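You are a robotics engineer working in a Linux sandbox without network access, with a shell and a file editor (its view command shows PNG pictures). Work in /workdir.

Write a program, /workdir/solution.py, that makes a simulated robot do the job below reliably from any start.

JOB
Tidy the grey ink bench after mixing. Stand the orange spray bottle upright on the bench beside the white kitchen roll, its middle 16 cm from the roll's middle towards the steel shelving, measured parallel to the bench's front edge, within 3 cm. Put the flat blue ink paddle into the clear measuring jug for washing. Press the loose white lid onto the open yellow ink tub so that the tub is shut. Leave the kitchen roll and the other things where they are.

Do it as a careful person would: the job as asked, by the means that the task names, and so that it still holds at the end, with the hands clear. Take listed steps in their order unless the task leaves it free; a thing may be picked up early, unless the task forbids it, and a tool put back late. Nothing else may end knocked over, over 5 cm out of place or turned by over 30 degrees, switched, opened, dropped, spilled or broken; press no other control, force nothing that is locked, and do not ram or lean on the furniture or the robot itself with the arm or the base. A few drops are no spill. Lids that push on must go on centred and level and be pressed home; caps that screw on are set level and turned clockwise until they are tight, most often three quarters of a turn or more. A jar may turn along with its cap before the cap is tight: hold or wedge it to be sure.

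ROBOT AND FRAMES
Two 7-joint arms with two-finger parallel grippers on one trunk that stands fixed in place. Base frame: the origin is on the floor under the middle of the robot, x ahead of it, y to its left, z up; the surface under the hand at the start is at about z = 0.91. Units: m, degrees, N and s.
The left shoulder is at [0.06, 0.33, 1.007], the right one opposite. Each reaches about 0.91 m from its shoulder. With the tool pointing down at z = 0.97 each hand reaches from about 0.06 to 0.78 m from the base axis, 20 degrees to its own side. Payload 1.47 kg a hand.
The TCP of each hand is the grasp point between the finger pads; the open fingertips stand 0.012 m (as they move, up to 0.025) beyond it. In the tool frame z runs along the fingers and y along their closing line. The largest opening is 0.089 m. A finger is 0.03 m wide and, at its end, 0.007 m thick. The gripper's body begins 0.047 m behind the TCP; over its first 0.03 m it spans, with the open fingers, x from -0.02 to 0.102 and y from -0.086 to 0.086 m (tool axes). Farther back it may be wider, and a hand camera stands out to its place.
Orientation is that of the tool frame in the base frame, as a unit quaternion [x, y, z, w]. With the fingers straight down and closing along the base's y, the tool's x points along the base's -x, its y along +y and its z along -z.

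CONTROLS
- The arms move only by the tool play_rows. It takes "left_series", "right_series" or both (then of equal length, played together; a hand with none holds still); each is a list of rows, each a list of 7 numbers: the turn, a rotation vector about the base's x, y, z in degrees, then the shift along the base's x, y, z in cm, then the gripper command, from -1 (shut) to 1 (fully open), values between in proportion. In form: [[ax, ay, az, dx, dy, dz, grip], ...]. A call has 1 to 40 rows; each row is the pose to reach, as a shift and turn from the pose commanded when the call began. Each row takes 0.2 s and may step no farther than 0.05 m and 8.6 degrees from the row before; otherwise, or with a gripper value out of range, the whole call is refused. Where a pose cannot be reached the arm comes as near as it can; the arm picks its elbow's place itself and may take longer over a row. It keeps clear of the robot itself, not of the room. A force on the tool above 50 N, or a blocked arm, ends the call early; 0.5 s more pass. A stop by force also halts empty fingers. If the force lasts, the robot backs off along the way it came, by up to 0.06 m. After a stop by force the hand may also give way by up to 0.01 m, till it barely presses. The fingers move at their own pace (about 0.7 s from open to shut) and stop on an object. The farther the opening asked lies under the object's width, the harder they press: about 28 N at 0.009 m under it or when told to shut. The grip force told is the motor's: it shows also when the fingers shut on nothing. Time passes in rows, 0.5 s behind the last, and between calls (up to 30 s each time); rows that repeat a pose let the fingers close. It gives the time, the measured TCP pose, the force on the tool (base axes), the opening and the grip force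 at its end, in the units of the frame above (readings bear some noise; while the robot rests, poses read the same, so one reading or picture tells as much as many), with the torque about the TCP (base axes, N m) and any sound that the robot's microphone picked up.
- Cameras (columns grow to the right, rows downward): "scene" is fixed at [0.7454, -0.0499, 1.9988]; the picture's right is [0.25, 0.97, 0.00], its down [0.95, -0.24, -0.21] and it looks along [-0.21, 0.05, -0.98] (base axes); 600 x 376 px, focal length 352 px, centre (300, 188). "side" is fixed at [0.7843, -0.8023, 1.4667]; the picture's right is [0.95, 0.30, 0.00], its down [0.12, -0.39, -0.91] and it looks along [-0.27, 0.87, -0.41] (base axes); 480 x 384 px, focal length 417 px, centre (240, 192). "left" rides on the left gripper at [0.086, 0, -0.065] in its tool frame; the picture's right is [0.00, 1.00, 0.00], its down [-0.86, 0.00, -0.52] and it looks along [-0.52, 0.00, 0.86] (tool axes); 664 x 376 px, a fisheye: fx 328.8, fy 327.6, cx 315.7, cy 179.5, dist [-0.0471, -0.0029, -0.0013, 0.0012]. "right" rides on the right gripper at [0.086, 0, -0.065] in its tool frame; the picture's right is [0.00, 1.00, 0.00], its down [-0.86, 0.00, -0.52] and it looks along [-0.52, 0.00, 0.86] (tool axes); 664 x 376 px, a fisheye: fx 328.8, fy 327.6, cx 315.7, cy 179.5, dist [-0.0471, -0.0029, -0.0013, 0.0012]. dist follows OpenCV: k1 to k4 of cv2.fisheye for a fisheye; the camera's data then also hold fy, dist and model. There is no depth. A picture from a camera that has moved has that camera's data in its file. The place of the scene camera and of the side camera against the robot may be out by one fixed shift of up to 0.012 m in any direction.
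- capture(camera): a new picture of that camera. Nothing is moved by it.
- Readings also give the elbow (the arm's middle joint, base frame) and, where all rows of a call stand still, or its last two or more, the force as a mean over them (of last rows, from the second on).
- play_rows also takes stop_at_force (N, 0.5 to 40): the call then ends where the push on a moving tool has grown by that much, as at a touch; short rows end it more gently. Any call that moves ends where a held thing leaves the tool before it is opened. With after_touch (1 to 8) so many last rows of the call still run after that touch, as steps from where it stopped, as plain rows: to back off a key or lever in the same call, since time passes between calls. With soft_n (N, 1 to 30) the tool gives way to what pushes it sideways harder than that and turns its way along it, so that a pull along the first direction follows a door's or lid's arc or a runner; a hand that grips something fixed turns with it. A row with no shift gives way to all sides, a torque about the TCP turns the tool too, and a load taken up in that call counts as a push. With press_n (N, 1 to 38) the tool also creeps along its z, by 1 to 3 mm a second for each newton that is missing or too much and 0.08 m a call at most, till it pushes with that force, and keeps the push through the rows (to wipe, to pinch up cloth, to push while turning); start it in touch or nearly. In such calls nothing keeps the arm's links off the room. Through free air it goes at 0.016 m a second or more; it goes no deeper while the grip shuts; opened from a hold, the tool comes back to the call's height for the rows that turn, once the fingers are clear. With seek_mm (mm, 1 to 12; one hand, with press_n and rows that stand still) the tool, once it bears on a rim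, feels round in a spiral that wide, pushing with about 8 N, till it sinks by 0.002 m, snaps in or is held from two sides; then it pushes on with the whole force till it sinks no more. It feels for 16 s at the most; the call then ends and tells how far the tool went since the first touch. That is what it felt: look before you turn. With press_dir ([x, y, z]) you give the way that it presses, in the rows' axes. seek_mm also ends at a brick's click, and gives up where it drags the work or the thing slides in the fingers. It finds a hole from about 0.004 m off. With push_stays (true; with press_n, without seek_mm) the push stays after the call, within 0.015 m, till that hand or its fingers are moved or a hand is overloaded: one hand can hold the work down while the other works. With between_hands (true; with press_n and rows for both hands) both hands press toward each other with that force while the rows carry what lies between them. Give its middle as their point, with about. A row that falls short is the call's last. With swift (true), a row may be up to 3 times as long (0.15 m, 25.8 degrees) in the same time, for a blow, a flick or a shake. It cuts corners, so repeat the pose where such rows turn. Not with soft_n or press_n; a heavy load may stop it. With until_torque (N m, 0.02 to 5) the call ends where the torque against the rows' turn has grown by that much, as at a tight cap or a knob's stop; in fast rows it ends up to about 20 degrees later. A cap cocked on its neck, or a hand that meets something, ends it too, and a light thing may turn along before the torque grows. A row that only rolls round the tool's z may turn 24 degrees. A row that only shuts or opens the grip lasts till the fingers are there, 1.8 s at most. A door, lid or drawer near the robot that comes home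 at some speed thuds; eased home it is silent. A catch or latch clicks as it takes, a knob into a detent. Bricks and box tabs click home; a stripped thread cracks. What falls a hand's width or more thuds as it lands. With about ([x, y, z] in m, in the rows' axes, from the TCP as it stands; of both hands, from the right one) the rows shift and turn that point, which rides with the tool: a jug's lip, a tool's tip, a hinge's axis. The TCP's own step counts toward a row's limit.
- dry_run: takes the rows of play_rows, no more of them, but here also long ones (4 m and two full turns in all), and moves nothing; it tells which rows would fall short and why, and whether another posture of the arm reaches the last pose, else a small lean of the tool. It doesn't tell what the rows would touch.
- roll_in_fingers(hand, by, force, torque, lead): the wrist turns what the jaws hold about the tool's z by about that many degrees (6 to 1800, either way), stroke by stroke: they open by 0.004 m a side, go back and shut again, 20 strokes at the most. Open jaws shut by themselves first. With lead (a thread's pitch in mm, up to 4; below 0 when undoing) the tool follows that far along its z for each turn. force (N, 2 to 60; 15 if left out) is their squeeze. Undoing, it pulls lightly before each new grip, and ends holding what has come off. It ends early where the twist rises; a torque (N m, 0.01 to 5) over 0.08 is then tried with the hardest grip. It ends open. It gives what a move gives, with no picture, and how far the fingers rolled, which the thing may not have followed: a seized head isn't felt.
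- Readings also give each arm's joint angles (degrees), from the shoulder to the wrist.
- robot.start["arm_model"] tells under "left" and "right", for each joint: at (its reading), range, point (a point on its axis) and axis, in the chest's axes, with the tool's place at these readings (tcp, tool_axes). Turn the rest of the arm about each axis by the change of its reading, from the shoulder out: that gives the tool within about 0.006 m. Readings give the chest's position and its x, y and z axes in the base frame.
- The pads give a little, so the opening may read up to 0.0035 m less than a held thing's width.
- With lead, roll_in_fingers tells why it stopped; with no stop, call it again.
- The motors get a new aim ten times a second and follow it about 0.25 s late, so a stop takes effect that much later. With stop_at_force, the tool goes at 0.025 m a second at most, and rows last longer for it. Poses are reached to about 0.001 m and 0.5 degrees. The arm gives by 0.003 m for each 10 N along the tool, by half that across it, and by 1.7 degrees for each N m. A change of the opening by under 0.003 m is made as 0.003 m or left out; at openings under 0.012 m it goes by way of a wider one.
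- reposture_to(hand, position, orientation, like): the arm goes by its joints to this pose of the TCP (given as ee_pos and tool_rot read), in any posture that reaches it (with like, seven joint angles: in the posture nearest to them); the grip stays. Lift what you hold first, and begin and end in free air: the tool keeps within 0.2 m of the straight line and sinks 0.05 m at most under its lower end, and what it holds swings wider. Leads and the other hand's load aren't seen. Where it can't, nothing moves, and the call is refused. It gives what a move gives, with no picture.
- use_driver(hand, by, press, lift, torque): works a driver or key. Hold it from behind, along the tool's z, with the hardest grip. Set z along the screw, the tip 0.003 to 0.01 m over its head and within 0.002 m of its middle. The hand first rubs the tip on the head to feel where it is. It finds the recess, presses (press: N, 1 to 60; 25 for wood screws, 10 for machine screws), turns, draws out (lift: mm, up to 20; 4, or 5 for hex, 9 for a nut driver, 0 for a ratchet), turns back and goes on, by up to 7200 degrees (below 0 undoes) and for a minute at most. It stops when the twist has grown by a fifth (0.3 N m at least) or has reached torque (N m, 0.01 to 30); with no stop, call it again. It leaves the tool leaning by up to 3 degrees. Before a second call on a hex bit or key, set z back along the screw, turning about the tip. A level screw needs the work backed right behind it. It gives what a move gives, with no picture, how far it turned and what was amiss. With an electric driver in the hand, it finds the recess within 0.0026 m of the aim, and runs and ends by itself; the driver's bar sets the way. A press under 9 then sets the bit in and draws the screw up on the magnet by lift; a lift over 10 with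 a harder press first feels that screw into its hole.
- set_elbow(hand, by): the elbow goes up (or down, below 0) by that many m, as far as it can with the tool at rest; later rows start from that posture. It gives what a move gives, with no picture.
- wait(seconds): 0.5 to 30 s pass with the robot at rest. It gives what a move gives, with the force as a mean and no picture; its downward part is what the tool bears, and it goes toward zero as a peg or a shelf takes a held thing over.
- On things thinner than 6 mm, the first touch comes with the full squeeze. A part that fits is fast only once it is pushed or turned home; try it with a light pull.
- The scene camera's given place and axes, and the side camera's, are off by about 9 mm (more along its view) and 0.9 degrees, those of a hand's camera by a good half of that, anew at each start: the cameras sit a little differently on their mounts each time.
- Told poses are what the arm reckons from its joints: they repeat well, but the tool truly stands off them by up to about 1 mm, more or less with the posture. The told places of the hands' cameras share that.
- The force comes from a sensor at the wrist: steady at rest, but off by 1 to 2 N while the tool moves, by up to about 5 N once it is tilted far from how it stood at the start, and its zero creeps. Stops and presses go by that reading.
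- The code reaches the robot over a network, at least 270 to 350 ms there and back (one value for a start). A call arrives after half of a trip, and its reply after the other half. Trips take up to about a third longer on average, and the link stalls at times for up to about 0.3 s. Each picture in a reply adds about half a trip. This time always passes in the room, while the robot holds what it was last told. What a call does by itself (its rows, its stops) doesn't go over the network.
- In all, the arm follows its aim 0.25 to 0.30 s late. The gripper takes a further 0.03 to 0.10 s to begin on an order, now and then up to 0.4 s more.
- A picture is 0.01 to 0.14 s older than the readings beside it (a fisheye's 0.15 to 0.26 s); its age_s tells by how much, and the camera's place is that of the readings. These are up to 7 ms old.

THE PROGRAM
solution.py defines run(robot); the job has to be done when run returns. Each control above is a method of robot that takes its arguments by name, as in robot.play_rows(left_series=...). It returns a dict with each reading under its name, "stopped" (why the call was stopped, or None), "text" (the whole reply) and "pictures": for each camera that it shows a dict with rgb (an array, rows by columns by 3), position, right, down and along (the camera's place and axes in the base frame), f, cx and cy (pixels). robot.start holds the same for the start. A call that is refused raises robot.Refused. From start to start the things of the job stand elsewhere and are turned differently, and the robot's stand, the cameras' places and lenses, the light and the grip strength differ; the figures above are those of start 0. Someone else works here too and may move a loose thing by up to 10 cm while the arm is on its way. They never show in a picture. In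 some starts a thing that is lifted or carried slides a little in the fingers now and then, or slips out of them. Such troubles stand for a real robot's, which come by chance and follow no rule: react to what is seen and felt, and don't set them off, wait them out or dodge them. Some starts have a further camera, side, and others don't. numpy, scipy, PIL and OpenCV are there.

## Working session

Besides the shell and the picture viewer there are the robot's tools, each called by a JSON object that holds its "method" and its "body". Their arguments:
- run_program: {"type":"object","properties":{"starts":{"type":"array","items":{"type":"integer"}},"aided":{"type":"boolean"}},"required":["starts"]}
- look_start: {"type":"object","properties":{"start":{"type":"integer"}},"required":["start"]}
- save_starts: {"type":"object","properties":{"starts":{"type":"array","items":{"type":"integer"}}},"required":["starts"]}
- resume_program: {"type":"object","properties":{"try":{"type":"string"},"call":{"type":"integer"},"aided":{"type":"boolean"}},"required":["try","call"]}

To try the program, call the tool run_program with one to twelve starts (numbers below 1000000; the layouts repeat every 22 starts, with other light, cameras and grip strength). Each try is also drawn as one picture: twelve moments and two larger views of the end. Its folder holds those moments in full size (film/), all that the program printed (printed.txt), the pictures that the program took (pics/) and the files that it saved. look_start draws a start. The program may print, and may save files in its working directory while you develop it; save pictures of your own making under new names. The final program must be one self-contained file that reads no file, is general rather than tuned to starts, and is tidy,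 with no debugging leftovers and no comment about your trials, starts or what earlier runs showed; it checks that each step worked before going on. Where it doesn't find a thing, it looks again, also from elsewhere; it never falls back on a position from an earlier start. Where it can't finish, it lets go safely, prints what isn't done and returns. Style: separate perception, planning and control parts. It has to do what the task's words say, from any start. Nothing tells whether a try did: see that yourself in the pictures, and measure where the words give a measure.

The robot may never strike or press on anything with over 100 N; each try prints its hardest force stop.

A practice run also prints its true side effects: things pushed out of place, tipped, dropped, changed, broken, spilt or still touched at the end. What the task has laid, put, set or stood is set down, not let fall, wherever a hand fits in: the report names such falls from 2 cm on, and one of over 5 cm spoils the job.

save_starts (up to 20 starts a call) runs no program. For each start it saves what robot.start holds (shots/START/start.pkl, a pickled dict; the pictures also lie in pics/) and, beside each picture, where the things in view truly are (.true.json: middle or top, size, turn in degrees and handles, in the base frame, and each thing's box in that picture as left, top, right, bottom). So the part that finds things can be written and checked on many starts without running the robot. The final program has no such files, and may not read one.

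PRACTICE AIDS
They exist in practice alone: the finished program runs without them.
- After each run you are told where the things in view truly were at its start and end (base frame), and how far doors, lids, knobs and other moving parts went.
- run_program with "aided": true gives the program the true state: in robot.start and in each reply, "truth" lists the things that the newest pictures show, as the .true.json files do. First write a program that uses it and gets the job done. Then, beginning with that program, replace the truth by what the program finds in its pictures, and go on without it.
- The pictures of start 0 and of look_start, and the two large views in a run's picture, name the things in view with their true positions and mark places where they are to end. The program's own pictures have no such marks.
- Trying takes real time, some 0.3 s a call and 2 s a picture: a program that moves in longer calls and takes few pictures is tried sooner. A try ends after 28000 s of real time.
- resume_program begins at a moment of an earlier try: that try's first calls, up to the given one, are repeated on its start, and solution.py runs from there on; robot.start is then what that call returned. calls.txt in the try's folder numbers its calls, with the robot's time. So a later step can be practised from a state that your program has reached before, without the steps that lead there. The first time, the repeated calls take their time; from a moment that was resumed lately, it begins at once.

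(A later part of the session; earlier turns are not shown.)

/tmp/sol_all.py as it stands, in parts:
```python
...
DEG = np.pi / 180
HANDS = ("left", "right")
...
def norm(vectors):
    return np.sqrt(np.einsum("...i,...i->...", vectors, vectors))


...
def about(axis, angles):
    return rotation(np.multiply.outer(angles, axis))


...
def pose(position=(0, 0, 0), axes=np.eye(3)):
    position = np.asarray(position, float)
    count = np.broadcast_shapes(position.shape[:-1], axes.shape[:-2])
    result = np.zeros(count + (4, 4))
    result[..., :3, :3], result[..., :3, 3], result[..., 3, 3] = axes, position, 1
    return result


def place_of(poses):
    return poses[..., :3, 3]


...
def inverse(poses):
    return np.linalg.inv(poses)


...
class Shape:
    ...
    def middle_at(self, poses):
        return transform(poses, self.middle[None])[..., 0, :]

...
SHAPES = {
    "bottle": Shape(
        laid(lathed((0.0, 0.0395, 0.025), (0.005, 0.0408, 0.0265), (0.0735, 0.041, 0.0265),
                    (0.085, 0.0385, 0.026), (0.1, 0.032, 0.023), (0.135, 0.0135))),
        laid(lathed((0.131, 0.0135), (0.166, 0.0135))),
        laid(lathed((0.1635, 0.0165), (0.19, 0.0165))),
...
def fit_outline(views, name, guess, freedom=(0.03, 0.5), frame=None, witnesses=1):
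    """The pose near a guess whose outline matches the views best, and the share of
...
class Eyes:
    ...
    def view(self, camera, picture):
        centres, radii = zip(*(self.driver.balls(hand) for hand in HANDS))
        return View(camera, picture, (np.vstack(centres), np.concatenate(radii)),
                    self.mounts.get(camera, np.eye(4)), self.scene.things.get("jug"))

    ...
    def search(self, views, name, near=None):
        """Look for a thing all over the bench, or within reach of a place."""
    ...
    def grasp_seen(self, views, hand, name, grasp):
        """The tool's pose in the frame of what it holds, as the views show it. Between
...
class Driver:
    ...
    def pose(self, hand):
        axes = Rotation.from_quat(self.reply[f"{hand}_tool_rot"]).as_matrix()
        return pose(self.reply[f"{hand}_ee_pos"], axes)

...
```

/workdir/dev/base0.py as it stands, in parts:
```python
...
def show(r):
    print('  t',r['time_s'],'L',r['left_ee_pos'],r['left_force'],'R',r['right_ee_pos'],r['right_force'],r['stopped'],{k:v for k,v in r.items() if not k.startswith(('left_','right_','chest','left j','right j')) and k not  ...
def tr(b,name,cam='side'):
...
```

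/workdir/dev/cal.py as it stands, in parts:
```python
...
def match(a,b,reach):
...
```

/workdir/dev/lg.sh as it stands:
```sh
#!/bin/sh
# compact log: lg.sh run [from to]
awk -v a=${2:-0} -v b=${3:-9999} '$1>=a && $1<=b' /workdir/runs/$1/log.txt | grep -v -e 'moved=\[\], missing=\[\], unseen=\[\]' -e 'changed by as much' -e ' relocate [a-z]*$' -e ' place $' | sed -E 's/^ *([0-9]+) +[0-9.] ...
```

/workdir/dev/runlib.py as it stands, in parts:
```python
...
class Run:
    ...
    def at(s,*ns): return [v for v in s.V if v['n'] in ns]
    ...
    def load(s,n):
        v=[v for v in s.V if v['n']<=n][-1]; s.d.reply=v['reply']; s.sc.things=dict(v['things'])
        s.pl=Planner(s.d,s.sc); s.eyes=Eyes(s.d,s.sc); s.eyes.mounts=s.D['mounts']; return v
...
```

```bash
cd /workdir; W=200 dev/lg.sh 033_start76 0 260 | grep -v -e ' carry ' -e 'm bottle True' ; echo ....; W=200 dev/lg.sh 033_start76 440 660 | grep -v -e ' carry ' -e 'True' | tail -32
```

```text
0 tour 
20 find bottle err[0.5,0.5,0.2] paddle err[-0.4,-0.0,-0.5] brush err[-1.4,-0.8,-0.5] tub err[-0.6,0.0,-0.5] roll err[-0.8,-1.3,0.0] lid err[-1.1,0.2,-0.2] jug err[-1.1,0.1,0.0] 
20 pick bottle
20  plan right c52.4 (.085 .000 -.005) tilt35.0 cam+1 
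30  grip right .0792 
34  seen bottle (.084 -.001 -.005) tilt34.8 cam+1 was (.085 -.001 -.003) tilt34.9 cam+1 cert 0.99 err[0.2,1.5,-1.7] w.0792 tt 95 
34  place SETBACK there is nowhere to put the bottle as it is held
37  seen bottle (.084 -.001 -.005) tilt34.7 cam+1 was (.084 -.001 -.005) tilt34.8 cam+1 cert 0.99 err[0.2,1.4,-2.1] w.0792 tt 95 
42  seen bottle (.085 -.001 -.005) tilt36.4 cam+1 was (.084 -.001 -.005) tilt34.7 cam+1 cert 0.98 err[-0.5,0.8,-0.6] w.0792 tt 95 
42  lower (.437 .247 .942) yaw-29 el-5
45   touch True dz -1.3 F[-0.6 -0.6 -2.8] [65,51,-11,52,-23,77,93] 
48   seen bottle (.084 -.001 -.004) tilt35.8 cam+1 was (.085 -.001 -.005) tilt36.4 cam+1 cert 0.96 err[-0.4,0.5,-1.1] w.0792 tt 93 
62 pick bottle
62  plan left c24.8 (.085 .000 .003) tilt20.0 cam+1 
72  grip left .0792 
76  seen bottle (.085 -.002 .004) tilt20.6 cam+1 was (.085 -.001 .003) tilt19.9 cam+1 cert 0.95 err[-0.3,0.7,0.2] w.0792 tt 95 
81  review Review(moved=[],missing=[lid],unseen=[]) {pad: 0.96,bru: 0.91,tub: 0.79,rol: 0.76,lid: 0.48,jug: 0.37} 
81  seen bottle (.084 -.002 .001) tilt26.0 cam+1 was (.085 -.002 .004) tilt20.6 cam+1 cert 0.97 err[0.2,0.5,-0.5] w.0789 tt 98 
81  lower (.462 .512 .942) yaw-86 el-5
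84   touch True dz 0.7 F[ 0.1  0.5 -5.1] [1,-2,-24,125,21,66,-119] 
87   seen bottle (.084 -.002 .001) tilt26.0 cam+1 was (.084 -.002 .001) tilt26.0 cam+1 cert 1.0 err[-0.3,0.0,-0.4] w.0789 tt 93 
101 pick bottle
101  plan left c11.6 (.085 .000 .003) tilt-15.0 cam+1 
106  review Review(moved=[],missing=[lid],unseen=[]) {bot: 0.87,pad: 0.93,bru: 0.92,tub: 0.8,rol: 0.77,lid: 0.49,jug: 0.37} 
111  grip left .0792 
115  seen bottle (.084 .002 -.028) tilt-14.7 cam+1 was (.085 .000 .002) tilt-14.8 cam+1 cert 0.86 err[0.6,1.2,-0.3] w.0740 tt 95 
116     ! play_rows {'stopped': 'stopped in row 32 (left hand): the held thing left the tool
116     joints off by 72 left [-3,-16,21,138,-82,18,82] [-3,-5,24,129,-149,22,154]
116  place SETBACK a move was cut short: stopped in row 32 (left hand): the held thing left the tool
122 find bottle err[1.1,1.9,-0.8] 
133 review Review(moved=[roll],missing=[],unseen=[]) {pad: 0.95,bru: 0.92,tub: 0.82,rol: 0.81,lid: 0.6,jug: 0.36,bot: 0.85} 
139  m roll True 0.88 (.637 .303 .910) yaw0 el0 err[-1.8,-0.7,0.0] 
140 pick bottle
140  plan left c11.7 (.139 .004 -.014) tilt30.0 cam+1 
146  review Review(moved=[],missing=[lid],unseen=[roll]) {pad: 0.94,bru: 0.97,tub: 0.79,rol: None,lid: 0.38,jug: 0.37,bot: 0.86} 
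151  grip left .0364 
153  pick SETBACK the fingers did not close on the bottle as they should
165 pick bottle
165  plan left c11.8 (.139 .004 -.014) tilt30.0 cam+1 
170  review Review(moved=[],missing=[lid],unseen=[roll]) {pad: 0.93,bru: 0.97,tub: 0.79,rol: None,lid: 0.39,jug: 0.37,bot: 0.85} 
175  grip left .0360 
177  pick SETBACK the fingers did not close on the bottle as they should
189 pick bottle
189  plan left c11.7 (.139 .004 -.014) tilt30.0 cam+1 
194  review Review(moved=[],missing=[lid],unseen=[roll]) {pad: 0.92,bru: 0.96,tub: 0.8,rol: None,lid: 0.38,jug: 0.37,bot: 0.88} 
198  m bottle None 0.49 (.610 .155 .942) yaw9 el-5 err[-1.4,0.7,-0.8] 
199  grip left .0355 
201  pick SETBACK the fingers did not close on the bottle as they should
213 pick bottle
213  plan left c11.7 (.139 .004 -.014) tilt30.0 cam+1 
218  review Review(moved=[],missing=[lid],unseen=[roll]) {pad: 0.93,bru: 0.96,tub: 0.8,rol: None,lid: 0.38,jug: 0.37,bot: 0.86} 
223  grip left .0360 
225  pick SETBACK the fingers did not close on the bottle as they should
237 pick bottle
237  plan left c9.7 (.139 .000 -.015) tilt30.0 cam+1 
242  review Review(moved=[],missing=[lid],unseen=[roll]) {pad: 0.93,bru: 0.9,tub: 0.79,rol: None,lid: 0.44,jug: 0.37,bot: 0.92} 
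247  grip left .0364 
249  pick SETBACK the fingers did not close on the bottle as they should
....
473  review Review(moved=[],missing=[],unseen=[roll]) {pad: 0.98,bru: 0.97,rol: None,lid: 0.81,jug: 0.31,bot: 0.9} 
478  grip left .0364 
480  pick SETBACK the fingers did not close on the bottle as they should
492 pick bottle
492  plan left c11.7 (.139 .004 -.014) tilt30.0 cam+1 
497  review Review(moved=[],missing=[],unseen=[roll]) {pad: 0.98,bru: 0.95,rol: None,lid: 0.81,jug: 0.31,bot: 0.89} 
502  grip left .0355 
504  pick SETBACK the fingers did not close on the bottle as they should
516 pick bottle
516  plan left c11.7 (.139 .004 -.014) tilt30.0 cam+1 
521  review Review(moved=[],missing=[],unseen=[roll]) {pad: 0.98,bru: 0.96,rol: None,lid: 0.81,jug: 0.31,bot: 0.88} 
526  grip left .0352 
528  pick SETBACK the fingers did not close on the bottle as they should
540 pick bottle
540  plan left c11.7 (.139 .004 -.014) tilt30.0 cam+1 
545  review Review(moved=[],missing=[],unseen=[roll]) {pad: 0.97,bru: 0.95,rol: None,lid: 0.8,jug: 0.32,bot: 0.89} 
550  grip left .0343 
566 pick bottle
566  plan right c22.3 (.085 .000 .003) tilt25.0 cam+1 
577  grip right .0792 
581  seen bottle (.084 -.000 .002) tilt25.0 cam+1 was (.085 .001 .002) tilt25.1 cam+1 cert 0.98 err[-1.0,1.2,-0.7] w.0792 tt 95 
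586  seen bottle (.084 -.000 -.001) tilt30.2 cam+1 was (.084 -.000 .002) tilt25.0 cam+1 cert 0.91 err[-0.8,1.2,-0.1] w.0789 tt 98 
586  lower (.434 .022 .942) yaw47 el-5
592   seen bottle (.084 -.001 .000) tilt29.5 cam+1 was (.084 -.000 -.001) tilt30.2 cam+1 cert 0.86 err[-0.9,0.8,1.0] w.0789 tt 93 
606 pick bottle
606  plan left c8.2 (.085 .000 .000) tilt-15.0 cam+1 
617  grip left .0792 
621  seen bottle (.083 .001 .001) tilt-13.4 cam+1 was (.085 -.001 -.001) tilt-14.6 cam+1 cert 0.59 err[-0.7,1.3,1.7] w.0792 tt 95 
626  seen bottle (.083 -.001 .000) tilt-14.8 cam+1 was (.083 .001 .001) tilt-13.4 cam+1 cert 0.66 err[-0.9,0.7,0.8] w.0792 tt 2 
626  lower (.637 .147 .910) yaw180 el90
632   seen bottle (.082 -.001 .002) tilt-14.0 cam+1 was (.083 -.001 .000) tilt-14.8 cam+1 cert 0.67 err[-1.3,0.3,0.2] w.0792 tt 0 
650 END {'paddle': '(.837 -.203 1.020) yaw162 el-57','roll': '(.637 .303 .910) yaw0 el0','lid': '(.469 -.116 1.012) yaw105 el0','bottle': '(.638 .148 .910) yaw-179 el90'} cpu 356
```

View /workdir/runs/033_start76/film.png

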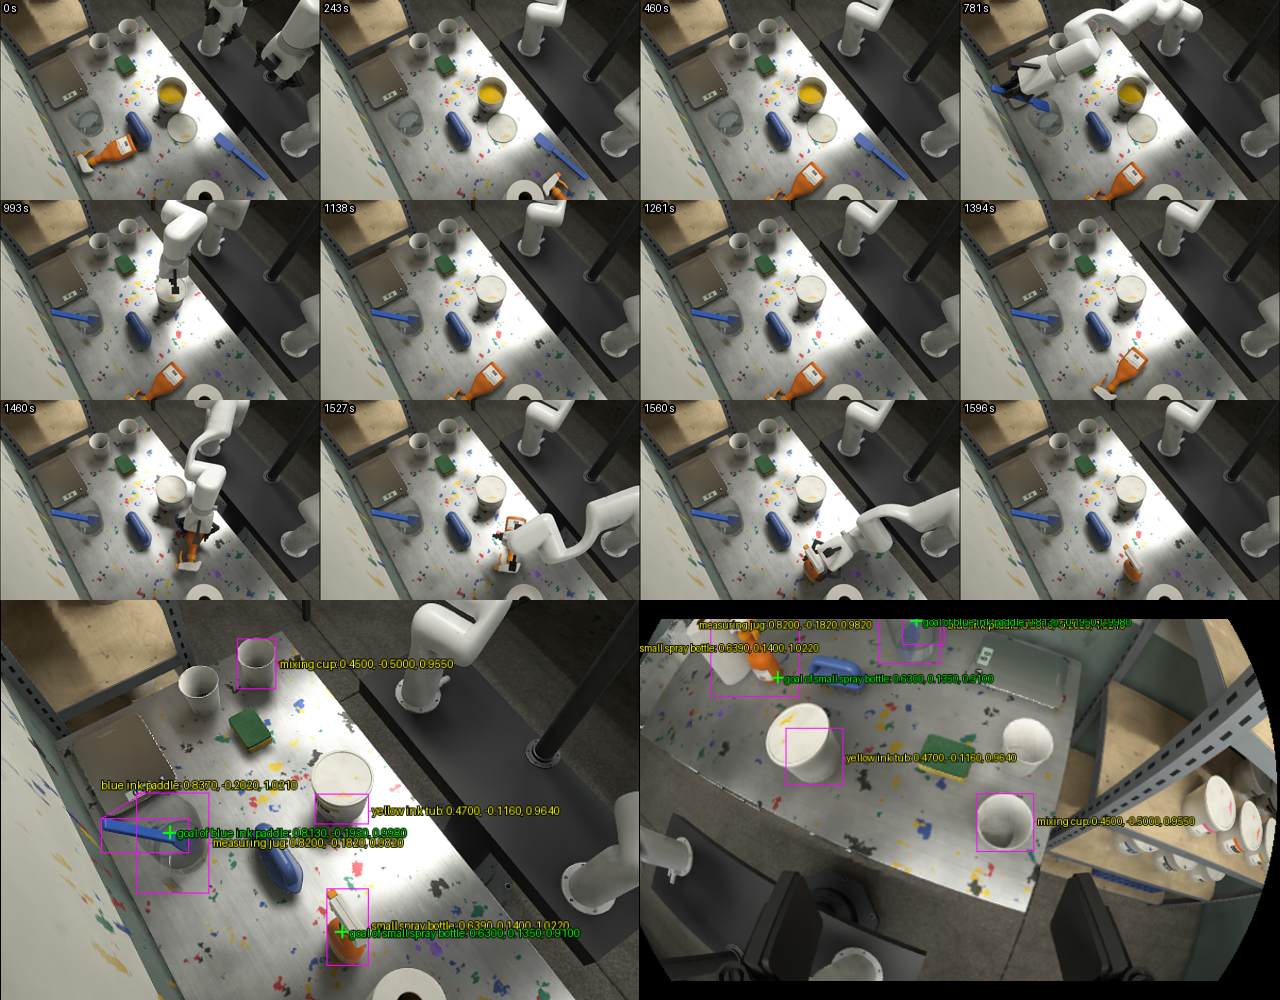

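```bash
cd /workdir; cat > dev/slides.py <<'EOF'
import glob,re,os,sys,numpy as np
for f in sorted(glob.glob('/workdir/runs/0*_start*/log.txt')):
    if os.path.basename(os.path.dirname(f))<(sys.argv[1] if len(sys.argv)>1 else '0'): continue
    out=[]; ng=0; flag=False; cur=[]
    for l in open(f):
        n=l.split()[0] if l.split() else ''
        m=re.search(r'grip -> (\w+) (0.0[2-8]\d+)',l)
        if m:
            if flag: out.append(' '.join(cur))
            ng=int(n); flag=False; cur=['@%d'%ng]
        m=re.search(r'grasp_seen -> (\w+) \((.*?)\) tilt(\S+) \S+ was \((.*?)\) tilt(\S+) .* w(0\.\d+)',l)
        if m:
            a,b=(np.array(m[i].split(),float) for i in(2,4)); dt=float(m[3])-float(m[5])
            if len(cur)==1: cur.append(m[1])
            cur.append('+%d(x%.0f z%.0f t%.0f w%.1f)'%(int(n)-ng,a[0]*1e3,a[2]*1e3,float(m[3]),float(m[6])*1e3))
            if np.linalg.norm(a-b)>0.007 or abs(dt)>12: flag=True; cur[-1]+='*'
        if 'held thing left' in l and '!' in l: cur.append('OUT+%d row %s'%(int(n)-ng,re.search(r'row (\d+)',l)[1]))
        if 'lower (' in l: cur.append('lower-el'+l.split('el')[-1].strip())
        if 'did not come' in l: cur.append('NOREST')
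    if flag: out.append(' '.join(cur))
    for o in out: print(os.path.basename(os.path.dirname(f)),o)
EOF
python dev/slides.py | cut -c1-260
```

```text
012_start0 @101 bottle +5(x72 z-9 t12 w80.1)* +11(x61 z-18 t36 w80.1)* +14(x60 z-20 t37 w80.1)* +20(x47 z-22 t59 w80.1)* +23(x46 z-21 t60 w80.1) +35(x42 z-19 t83 w80.1)* +38(x40 z-18 t85 w80.1) OUT+39 row 19
012_start0 @171 bottle +5(x65 z-2 t-15 w80.1)* +11(x66 z1 t-15 w80.1) lower-el90 +17(x65 z4 t-15 w80.1)
012_start1 @152 bottle +5(x69 z0 t38 w79.5)*
014_start1 @134 bottle +4(x84 z3 t-4 w79.2) +10(x93 z5 t-2 w78.3)* lower-el90 +16(x91 z5 t-3 w78.3)
014_start1 @171 paddle +4(x-107 z25 t26 w22.3)* +9(x-108 z25 t27 w22.0) lower-el-63 +15(x-42 z3 t36 w22.0)* NOREST NOREST +19(x-34 z0 t36 w22.0)* +22(x-42 z0 t35 w22.0)* +25(x-41 z1 t35 w22.0) +28(x-41 z1 t35 w22.0) +31(x5 z19 t27 w22.0)* +34(x16 z18 t29 w22.0
014_start2 @109 paddle +4(x-103 z30 t18 w22.3) +9(x-104 z25 t20 w22.3) lower-el-63 +15(x-80 z24 t20 w22.3)* NOREST NOREST +19(x-100 z26 t20 w22.1)* +24(x-101 z25 t20 w22.1) lower-el-63 +30(x-65 z24 t21 w22.1)* NOREST NOREST +34(x-100 z25 t19 w22.1)* +39(x-102 
014_start2 @352 paddle +4(x-103 z29 t19 w22.1) +9(x-102 z23 t20 w22.1) lower-el-63 +15(x-65 z25 t20 w22.1)* NOREST NOREST +19(x-102 z24 t20 w22.1)* +24(x-102 z23 t20 w22.1) lower-el-63 +30(x-66 z23 t21 w22.1)* NOREST NOREST +34(x-99 z23 t20 w22.1)* +39(x-103 z
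014_start2 @504 paddle +4(x-103 z29 t19 w22.1) +9(x-101 z24 t19 w22.1) lower-el-63 +15(x-65 z24 t20 w22.1)* NOREST NOREST +19(x-95 z25 t19 w22.1)* +24(x-101 z24 t20 w22.1) lower-el-63 +30(x-91 z23 t20 w22.1)*
015_start5 @66 bottle +4(x81 z9 t-29 w79.2)* OUT+5 row 4
015_start5 @134 paddle +4(x-103 z26 t15 w22.0) +9(x-108 z21 t22 w22.0)* lower-el-63
015_start6 @178 paddle +4(x-101 z26 t11 w22.0) +9(x-112 z21 t23 w22.0)* +12(x-113 z21 t23 w22.0) +17(x-119 z22 t27 w22.0) lower-el-63
022_start16 @65 bottle +4(x85 z1 t9 w79.2)* +134(x85 z-1 t17 w79.2) +139(x83 z-7 t29 w78.8) lower-el-5 OUT+140 row 4
022_start16 @235 paddle +4(x-99 z24 t41 w22.0) +10(x-107 z21 t36 w22.0)* lower-el-63 OUT+60 row 4
022_start16 @638 bottle +4(x84 z0 t8 w79.2)* +9(x84 z-0 t9 w79.2) lower-el-5 +15(x84 z-1 t9 w79.2)
022_start16 @673 bottle +4(x85 z-0 t2 w79.2)* +14(x84 z-3 t1 w79.2) lower-el90 +20(x84 z-4 t-0 w79.2)
027_start14 @101 paddle +4(x-88 z24 t26 w22.1) +10(x-98 z21 t29 w22.1)* lower-el-63 OUT+86 row 8
029_start20 @105 paddle +4(x-104 z21 t26 w21.9)* +9(x-107 z23 t26 w21.9) lower-el-63
029_start21 @119 bottle +4(x84 z3 t-15 w79.2) +12(x84 z-4 t-17 w79.2)* lower-el90 +18(x84 z-4 t-16 w79.2)
029_start45 @65 bottle +4(x84 z5 t-14 w79.0) +9(x85 z-2 t-18 w79.0)* lower-el90 +15(x84 z-2 t-19 w79.0)
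029_start45 @105 paddle +4(x-103 z21 t27 w22.0)* +10(x-107 z23 t27 w22.0) lower-el-63
029_start46 @110 paddle +4(x-102 z29 t15 w21.8) +10(x-107 z23 t21 w21.8)* lower-el-63 OUT+78 row 4
029_start47 @30 OUT+1 row 6 +4(x74 z-54 t22 w19.5)*
029_start47 @135 paddle +4(x-85 z22 t12 w22.1) +9(x-93 z23 t18 w22.1)* lower-el-63
031_start43 @107 paddle +4(x-105 z24 t15 w21.8) +9(x-112 z22 t26 w21.8)* +12(x-111 z22 t26 w21.8) +17(x-115 z22 t26 w21.8) lower-el-63
031_start51 @106 paddle +4(x-96 z33 t14 w22.1)* +10(x-107 z21 t17 w22.1)* lower-el-63
031_start55 @30 bottle +4(x84 z1 t27 w79.0) +9(x83 z-1 t25 w79.0) lower-el-5 +15(x84 z6 t30 w79.0)*
032_start50 @68 paddle +4(x-100 z26 t11 w22.0) +9(x-105 z20 t14 w22.0)* lower-el-63
033_start63 @70 bottle +4(x85 z-3 t-33 w79.2) +9(x96 z-2 t-33 w78.9)* lower-el90 +15(x97 z-3 t-34 w78.9)
033_start70 @30 bottle +4(x83 z-11 t-8 w79.7)* +15(x79 z-20 t5 w78.4)* +18(x78 z-20 t5 w78.4) +28(x72 z-23 t22 w78.1)* +31(x72 z-23 t22 w78.1) OUT+32 row 26 +35(x75 z-64 t21 w43.1)* OUT+36 row 1
033_start70 @123 bottle +4(x84 z1 t-29 w79.0) +20(x75 z-14 t12 w79.0)* +31(x75 z-17 t24 w79.0)* lower-el-5 +37(x75 z-16 t26 w79.0)
033_start70 @225 paddle +4(x-82 z22 t1 w22.0) +10(x-94 z25 t16 w22.0)* +13(x-94 z25 t16 w22.0) +19(x-90 z23 t16 w22.0) lower-el0
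033_start72 @69 bottle +4(x81 z-35 t7 w79.7)* OUT+5 row 3
033_start76 @111 bottle +4(x84 z-28 t-15 w74.0)* OUT+5 row 32
```

```bash
cd /workdir; W=200 dev/lg.sh 033_start70 20 330 | grep -v -e ' carry ' -e ' True ' -e review -e 'joints off' | cut -c1-150
```

```text
20 find bottle err[0.5,0.1,-0.1] paddle err[-0.7,-1.2,-0.5] brush err[-1.8,-0.4,-0.5] tub err[0.2,-0.1,-0.5] roll err[-1.6,-1.6,0.0] lid err[-0.6,-0.6
20 pick bottle
20  plan left c51.8 (.085 .000 -.005) tilt-25.0 cam-1 
30  grip left .0797 
34  seen bottle (.083 -.000 -.011) tilt-7.5 cam-1 was (.085 -.000 -.006) tilt-23.5 cam-1 cert 0.85 err[2.1,0.9,-0.6] w.0797 tt 70 
45  seen bottle (.079 .002 -.020) tilt5.3 cam-1 was (.083 -.000 -.011) tilt-7.5 cam-1 cert 0.98 err[-4.1,-2.8,0.0] w.0784 tt 107 
45  place SETBACK the bottle has shifted in the fingers
48  seen bottle (.078 .002 -.020) tilt5.3 cam-1 was (.079 .002 -.020) tilt5.3 cam-1 cert 0.99 err[-4.3,-2.5,-0.2] w.0784 tt 107 
58  seen bottle (.072 .001 -.023) tilt21.5 cam-1 was (.078 .002 -.020) tilt5.3 cam-1 cert 0.87 err[-4.1,-5.0,0.3] w.0781 tt 110 
58  place SETBACK the bottle has shifted in the fingers
61  seen bottle (.072 .001 -.023) tilt21.5 cam-1 was (.072 .001 -.023) tilt21.5 cam-1 cert 0.88 err[-4.2,-4.6,0.2] w.0781 tt 110 
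62     ! play_rows {'stopped': 'stopped in row 26 (left hand): the held thing left the tool
62  place SETBACK a move was cut short: stopped in row 26 (left hand): the held thing left the tool
65  seen bottle (.075 .010 -.064) tilt21.1 cam-1 was (.072 .001 -.023) tilt21.5 cam-1 cert 0.85 err[-4.9,-2.2,0.7] w.0431 tt 95 
66     ! play_rows {'stopped': 'stopped in row 1 (left hand): the held thing left the tool
66  place SETBACK a move was cut short: stopped in row 1 (left hand): the held thing left the tool
72 find bottle err[-3.0,-1.5,0.2] 
83 pick bottle
83  plan left c12.5 (.085 .000 .003) tilt-30.0 cam-1 
94  grip left .0790 
95     ! play_rows {'stopped': 'stopped in row 6 (left hand): the held thing left the tool
96  place SETBACK the bottle has slipped out of the fingers
101 find bottle err[-2.8,-1.2,0.2] 
112 pick bottle
112  plan left c11.0 (.085 .000 .000) tilt-35.0 cam-1 
123  grip left .0790 
127  seen bottle (.084 .000 .001) tilt-28.7 cam-1 was (.085 -.000 .000) tilt-35.3 cam-1 cert 0.81 err[-5.0,0.0,9.1] w.0790 tt 110 
140  place SETBACK the roll is not where it was
143  seen bottle (.075 -.000 -.014) tilt11.9 cam-1 was (.084 .000 .001) tilt-28.7 cam-1 cert 0.81 err[-1.8,2.1,4.7] w.0790 tt 43 
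154  seen bottle (.075 -.001 -.017) tilt24.4 cam-1 was (.075 -.000 -.014) tilt11.9 cam-1 cert 0.83 err[-4.7,-4.0,0.0] w.0790 tt 108 
154  lower (.578 .215 .942) yaw167 el-5
160   seen bottle (.075 -.001 -.016) tilt25.6 cam-1 was (.075 -.001 -.017) tilt24.4 cam-1 cert 0.96 err[-3.8,-2.4,-1.1] w.0790 tt 95 
174 pick bottle
174  plan right c8.2 (.085 .000 .000) tilt-15.0 cam+1 
184  grip right .0790 
188  seen bottle (.084 -.000 .000) tilt-15.6 cam+1 was (.085 .000 .000) tilt-15.2 cam+1 cert 0.58 err[-1.0,-1.1,-0.2] w.0790 tt 95 
194  seen bottle (.085 -.000 -.000) tilt-15.2 cam+1 was (.084 -.000 .000) tilt-15.6 cam+1 cert 0.73 err[0.5,0.6,-0.4] w.0790 tt 1 
194  lower (.562 .273 .910) yaw180 el90
200   seen bottle (.085 -.000 -.001) tilt-15.5 cam+1 was (.085 -.000 -.000) tilt-15.2 cam+1 cert 0.7 err[0.3,1.3,-0.7] w.0790 tt 0 
214 pick paddle
214  plan right c19.5 (-.082 -.000 .021) tilt0.0 cam-1 
225  grip right .0220 
229  seen paddle (-.082 -.001 .022) tilt1.3 cam-1 was (-.082 -.001 .022) tilt-0.0 cam-1 cert 0.86 err[-1.6,1.5,-1.8] w.0220 tt 0 
235  seen paddle (-.094 -.000 .025) tilt15.7 cam-1 was (-.082 -.001 .022) tilt1.3 cam-1 cert 0.98 err[0.9,1.4,-1.4] w.0220 tt 77 
235  place SETBACK the paddle has shifted in the fingers
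238  seen paddle (-.094 -.000 .025) tilt15.7 cam-1 was (-.094 -.000 .025) tilt15.7 cam-1 cert 0.98 err[0.9,1.3,-1.4] w.0220 tt 77 
244  seen paddle (-.090 -.000 .023) tilt16.1 cam-1 was (-.094 -.000 .025) tilt15.7 cam-1 cert 0.87 err[0.1,-1.3,1.0] w.0220 tt 1 
244  lower (.332 .336 .915) yaw112 el0
261 pick paddle
261  plan left c14.5 (-.109 .000 .025) tilt25.0 cam-1 
272  grip left .0220 
273     ! play_rows {'stopped': 'stopped in row 6 (left hand): the held thing left the tool
274  place SETBACK the paddle has slipped out of the fingers
279 find paddle err[-0.5,-1.9,-0.5] 
290 pick paddle
290  plan left c13.6 (-.109 .000 .025) tilt25.0 cam-1 
301  grip left .0220 
305  seen paddle (-.104 -.000 .022) tilt26.7 cam-1 was (-.109 -.000 .026) tilt25.1 cam-1 cert 0.89 err[-0.5,-1.7,-0.2] w.0220 tt 0 
311  seen paddle (-.104 .000 .022) tilt26.6 cam-1 was (-.104 -.000 .022) tilt26.7 cam-1 cert 0.94 err[-1.5,-1.1,0.7] w.0220 tt 115 
311  lower (.712 -.018 1.028) yaw-15 el-63
314   touch False dz -2.6 F[-2.4 -3.5 -2.4] [21,9,13,114,-149,38,152] 
328 clamp (.399 .120 .910) yaw120 el0 (.413 -.124 .910) yaw75 el0 
328 bring 
```

```bash
cd /workdir; W=200 dev/lg.sh 033_start70 112 145 | cut -c1-190; python - <<'EOF'
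import pickle
D=pickle.load(open('/workdir/runs/033_start70/dev.pkl','rb')); last=None
for v in D['views']:
    t=v['truth'].get('roll')
    if t and (last is None or abs(t[0]-last).max()>0.001): print(v['n'],t); last=t[0]
EOF
cd dev; python runlib.py 3 033_start70:122,125,126,127,129,130,131,132,141
```

```text
112 pick bottle
112  plan left c11.0 (.085 .000 .000) tilt-35.0 cam-1 
118  review Review(moved=[],missing=[],unseen=[roll]) {pad: 0.95,bru: 0.95,tub: 0.82,rol: None,lid: 0.79,jug: 0.31,bot: 0.93} 
118  m bottle True 0.93 (.648 .152 .942) yaw152 el-5 err[-3.4,-1.9,0.2] 
120  m bottle True 1.0 (.648 .152 .942) yaw152 el-5 err[-3.4,-2.3,0.2] 
122  m bottle True 0.96 (.648 .152 .942) yaw152 el-5 err[-3.8,-2.9,0.2] 
123  grip left .0790 
127  seen bottle (.084 .000 .001) tilt-28.7 cam-1 was (.085 -.000 .000) tilt-35.3 cam-1 cert 0.81 err[-5.0,0.0,9.1] w.0790 tt 110 
133  review Review(moved=[],missing=[],unseen=[roll]) {pad: 0.96,bru: 0.91,tub: 0.83,rol: None,lid: 0.83,jug: 0.31} 
135   review Review(moved=[],missing=[],unseen=[roll]) {rol: None} 
139   review Review(moved=[roll],missing=[],unseen=[]) {rol: 0.1} 
139   m roll True 0.9 (.565 .426 .910) yaw0 el0 err[-0.4,-0.4,0.0] 
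140  place SETBACK the roll is not where it was
143  seen bottle (.075 -.000 -.014) tilt11.9 cam-1 was (.084 .000 .001) tilt-28.7 cam-1 cert 0.81 err[-1.8,2.1,4.7] w.0790 tt 43 
0 (array([0.528, 0.404, 1.025]), 90.0, 0, 0)
130 (array([0.565, 0.426, 1.025]), 96.0, 0, 130)
```

View /workdir/dev/a.png

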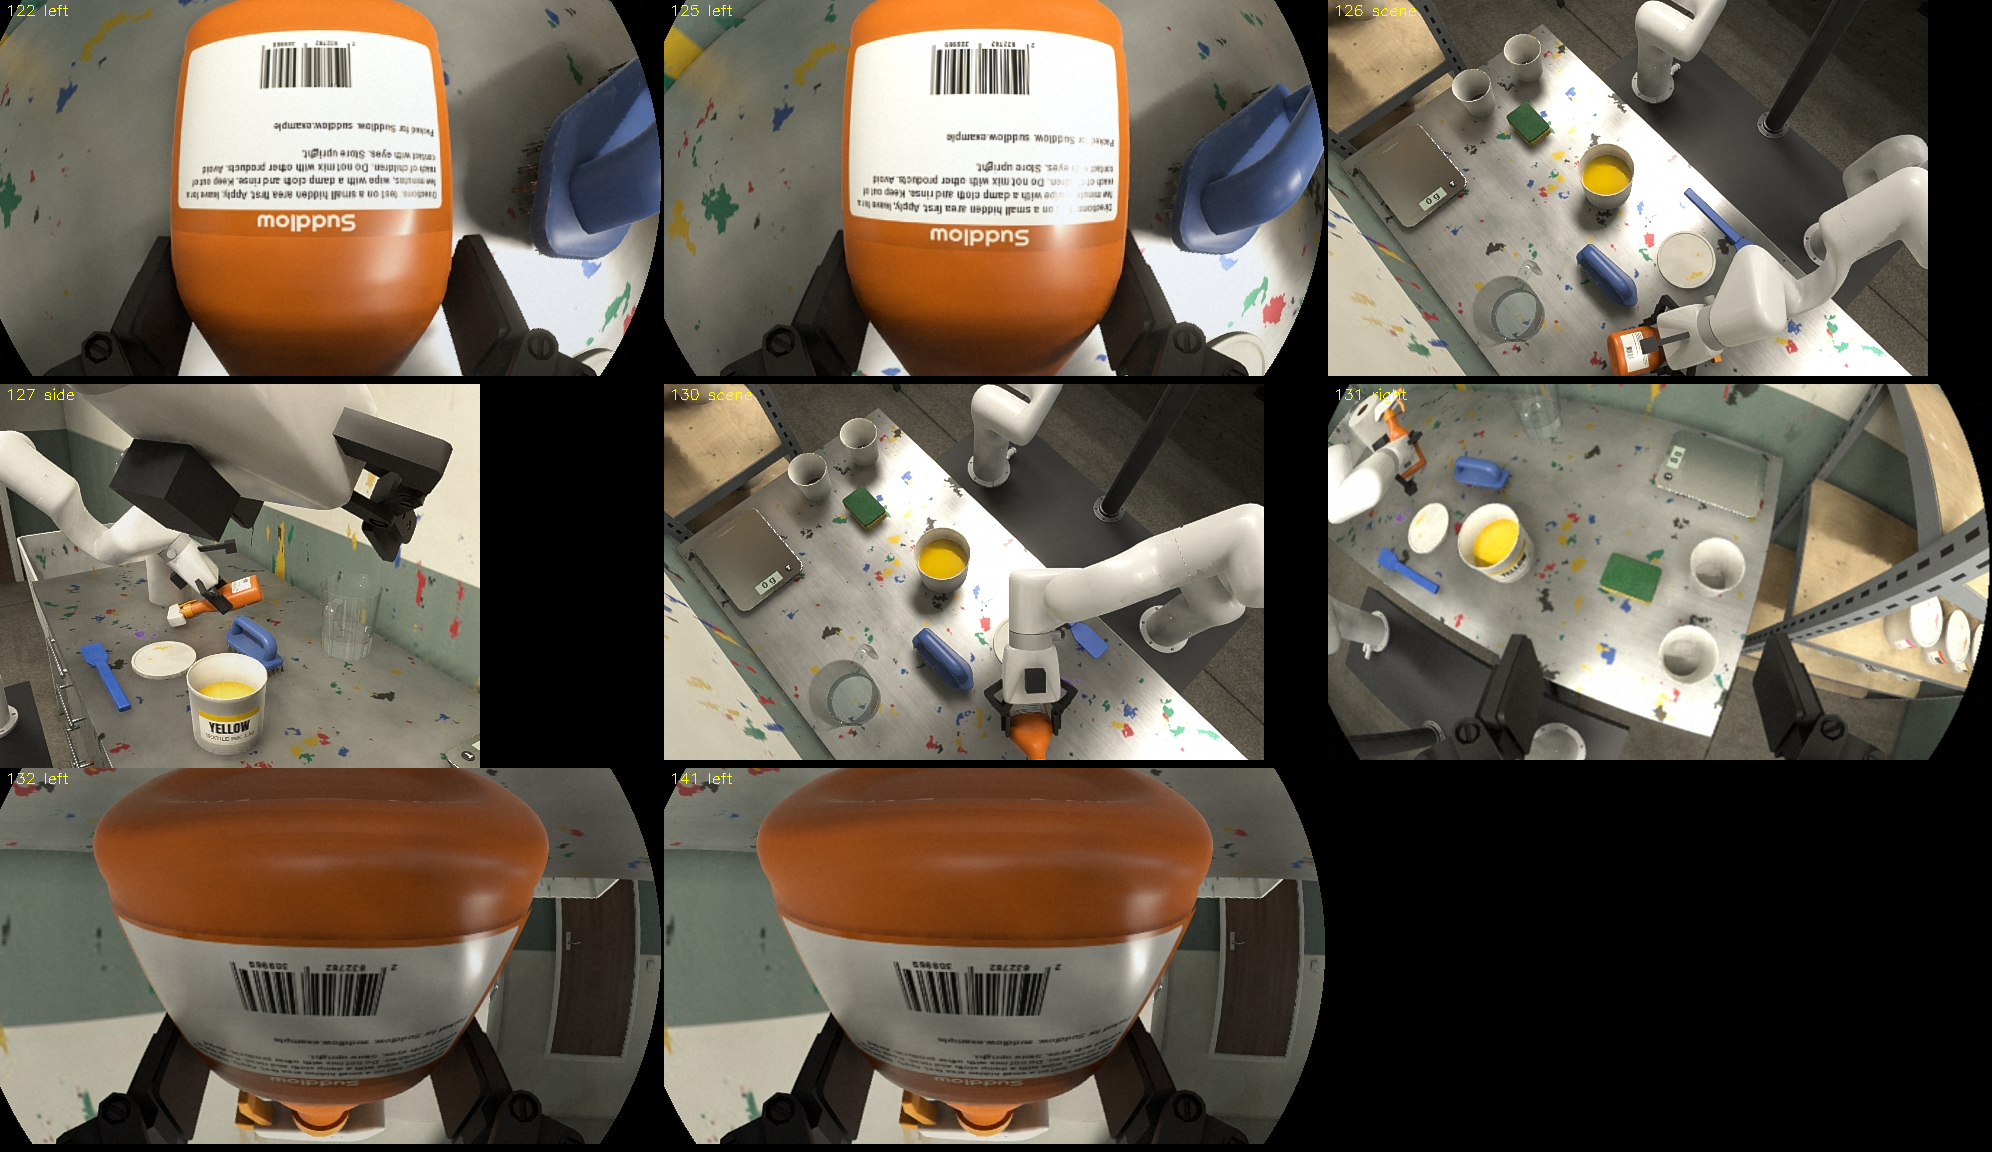

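```bash
cd /workdir; cat > dev/swing.py <<'EOF'
import glob,re,os,sys,numpy as np
rows=[]
for f in sorted(glob.glob('/workdir/runs/0*_start*/log.txt')):
    name=os.path.basename(os.path.dirname(f))
    if name<(sys.argv[1] if len(sys.argv)>1 else '014'): continue
    cur=None
    for l in open(f):
        m=re.search(r'plan -> (\w+) c\S+ \((.*?)\) tilt(\S+) cam(\S+)',l)
        if m:
            p=np.array(m[2].split(),float); cur=dict(run=name[1:].replace('_start','/'),h=m[1][0],p=p,t=float(m[3]),cam=m[4],seen=[],to='') if 0.06<p[0]<.1 else None
            if cur: rows.append(cur)
        m=re.search(r'grasp_seen -> bottle \((.*?)\) tilt(\S+) .* w(0\.\d+) true tilt (\d+)',l)
        if m and cur is not None and not cur['to']: cur['seen'].append((np.array(m[1].split(),float),float(m[2]),float(m[3]),int(m[4])))
        if cur is not None and 'lower (' in l and not cur['to']: cur['to']='U' if 'el90' in l else 'L'
        if cur is not None and 'held thing left' in l and not cur['to']: cur['to']='X'
from collections import defaultdict
G=defaultdict(list)
for r in rows:
    if not r['seen']: continue
    s=r['seen']; o='%s%s:%d'%(r['run'].split('/')[1],r['h'],s[0][3]-95)
    if len(s)>1: o+=',%.0f'%(s[1][1]-r['t'])
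    G[(round(r['t']),r['cam'],round(r['p'][0]*1e3))].append(o+r['to']+('' if r['p'][2]>-.004 else '(z%.0f)'%(r['p'][2]*1e3)))
for k in sorted(G): print(k,' '.join(G[k]))
EOF
python dev/swing.py
```

```text
(-35, '-1', 85) 0l:0,-0U 3l:0,-0U 4r:0,0U 5l:14X 5l:0,2U 6l:0,7U 7l:0,1U 8l:0,2U 14l:0,1U 17l:0,0U 21l:0X 44l:0,1U 49l:0,3U 43l:0,-0U 52r:0,1U 54l:0,0U 63r:0,2U 66r:0,0U 70l:15,47L 72l:0,5U
(-30, '-1', 85) 2l:3,4U 10l:0,2U 9l:0,-0U 15l:0,0U 18l:0,-0U 19r:0,0U 50l:-1,0U
(-25, '-1', 85) 4l:-38,-1U(z-5) 46l:0,1U 70l:-25,30X(z-5)
(-20, '+1', 85) 48l:-38,-3U(z-5)
(-15, '+1', 85) 1r:0X 11l:0,0U 9l:0,4U 13l:0,-0U 20l:0,0U 21l:0,-2U 45l:0,-3U 47l:0,0U 51r:0,1U 53r:0,0U 55l:0,1U 58r:0,1U 70r:0,-0U 76l:0X 76l:0,0U
(-10, '+1', 85) 16l:0,-1L 16l:18,19L 16l:11,11U 12l:0,1U 60l:0,-2U 74r:0,-1U
(-5, '+1', 85) 1r:0,3U 16l:13,22L 75r:0,1U
(5, '-1', 85) 14l:-1,-0L 72l:-4X
(10, '+1', 85) 2l:0,1L 5l:0,2L 49l:0,-1L
(10, '-1', 85) 6l:0,2L 50l:0X 50l:0,1L 58l:0,2L 72l:0,1L
(15, '+1', 85) 6l:0,1L 8l:0,1L 17l:0,3L 21l:0,2L 43l:0,2L 72l:0,0L
(20, '+1', 85) 7l:0,0L 12l:0,0L 15l:0,0L 46l:-1,-0L 47l:0,3L 50l:0X 52l:0,-0L 74l:0X 74l:0,3L 76l:0,6L
(25, '+1', 85) 3l:0,1L 11l:0,-0L 13l:0,-0L 20l:0,1L 53l:0,6L 55l:0,0L 76r:0,5L
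(30, '+1', 85) 11l:0,-0L 4l:-38,-0L(z-5) 9l:0,0L 45l:0,0L 51r:0,3L
(30, '-1', 85) 19l:0,0L
(35, '+1', 85) 0r:0,4L 1l:0,1L 10r:0,1L(z-5) 16l:0,8L 9l:0,-0L 18l:0X 18l:0,3L 44r:1,5L 53l:-1X 60l:0,0L 75l:0,0L 76r:0,-0L(z-5)
(35, '-1', 85) 63l:-4,4L
(40, '+1', 85) 9l:0X(z-5) 54r:0,0L(z-5) 66l:0,0L(z-5)
```

```bash
cd /workdir/dev; cat > t14.py <<'EOF'
from far2 import *
from plan import gdesc
import re
cases=[]
for name in sys.argv[1:]:
    r=Run(name)
    for l in open(r.f+'/log.txt'):
        m=re.match(r' *(\d+) +\S+ +grasp_seen -> (\w+) .* was \((.*?)\) tilt(\S+) cam(\S+) .*true tilt (\d+)',l)
        if not m or m[2]!='bottle': continue
        n=int(m[1]); vs=[v for v in r.V if n-4<v['n']<=n and v['reply']['left_ee_pos']==r.at(n)[0]['reply']['left_ee_pos']] or r.at(n)
        if len(vs)<2: vs=[v for v in r.V if n-3<v['n']<=n]
        r.load(n); hand=min(HANDS,key=lambda h:norm(place_of(r.d.pose(h))-SHAPES['bottle'].middle_at(r.sc.things['bottle'])))
        views=[r.view(v) for v in vs]; tool=r.d.pose(hand); W0=vs[0]['things']['bottle']; g=inverse(W0)@tool
        t=time.time(); g1=r.eyes.grasp_seen(views,hand,'bottle',g); t=time.time()-t
        tilt=lambda W:np.arccos(W[2,0])/DEG
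        o='%s %d true %s prior %.0f seen %.0f [%.1fs] %s|'%(name,n,m[6],tilt(W0),tilt(tool@inverse(g1)),t,[v.camera[:2] for v in views])
        for sw in(-24,-12,0,12,24):
            f,c=fit_outline(views,'bottle',tool@pose(axes=about(Y,sw*DEG))@inverse(g),((0.008, 0.002, 0.008), (0.03, 0.15, 0.03)),tool)
            o+=' %.0f:%.2f'%(tilt(f),c or 0)
        print(o.replace("'",''))
EOF
python t14.py 033_start70 033_start76 015_start5 033_start72
```

```text
033_start70 34 true 70 prior 58 seen 71 [0.1s] [le, sc, si]| 71:0.87 71:0.87 71:0.85 71:0.86 71:0.86Traceback (most recent call last):
  File "/workdir/dev/t14.py", line 10, in <module>
    n=int(m[1]); vs=[v for v in r.V if n-4<v['n']<=n and v['reply']['left_ee_pos']==r.at(n)[0]['reply']['left_ee_pos']] or r.at(n)
                                                                                    ~~~~~~~^^^
IndexError: list index out of range
```

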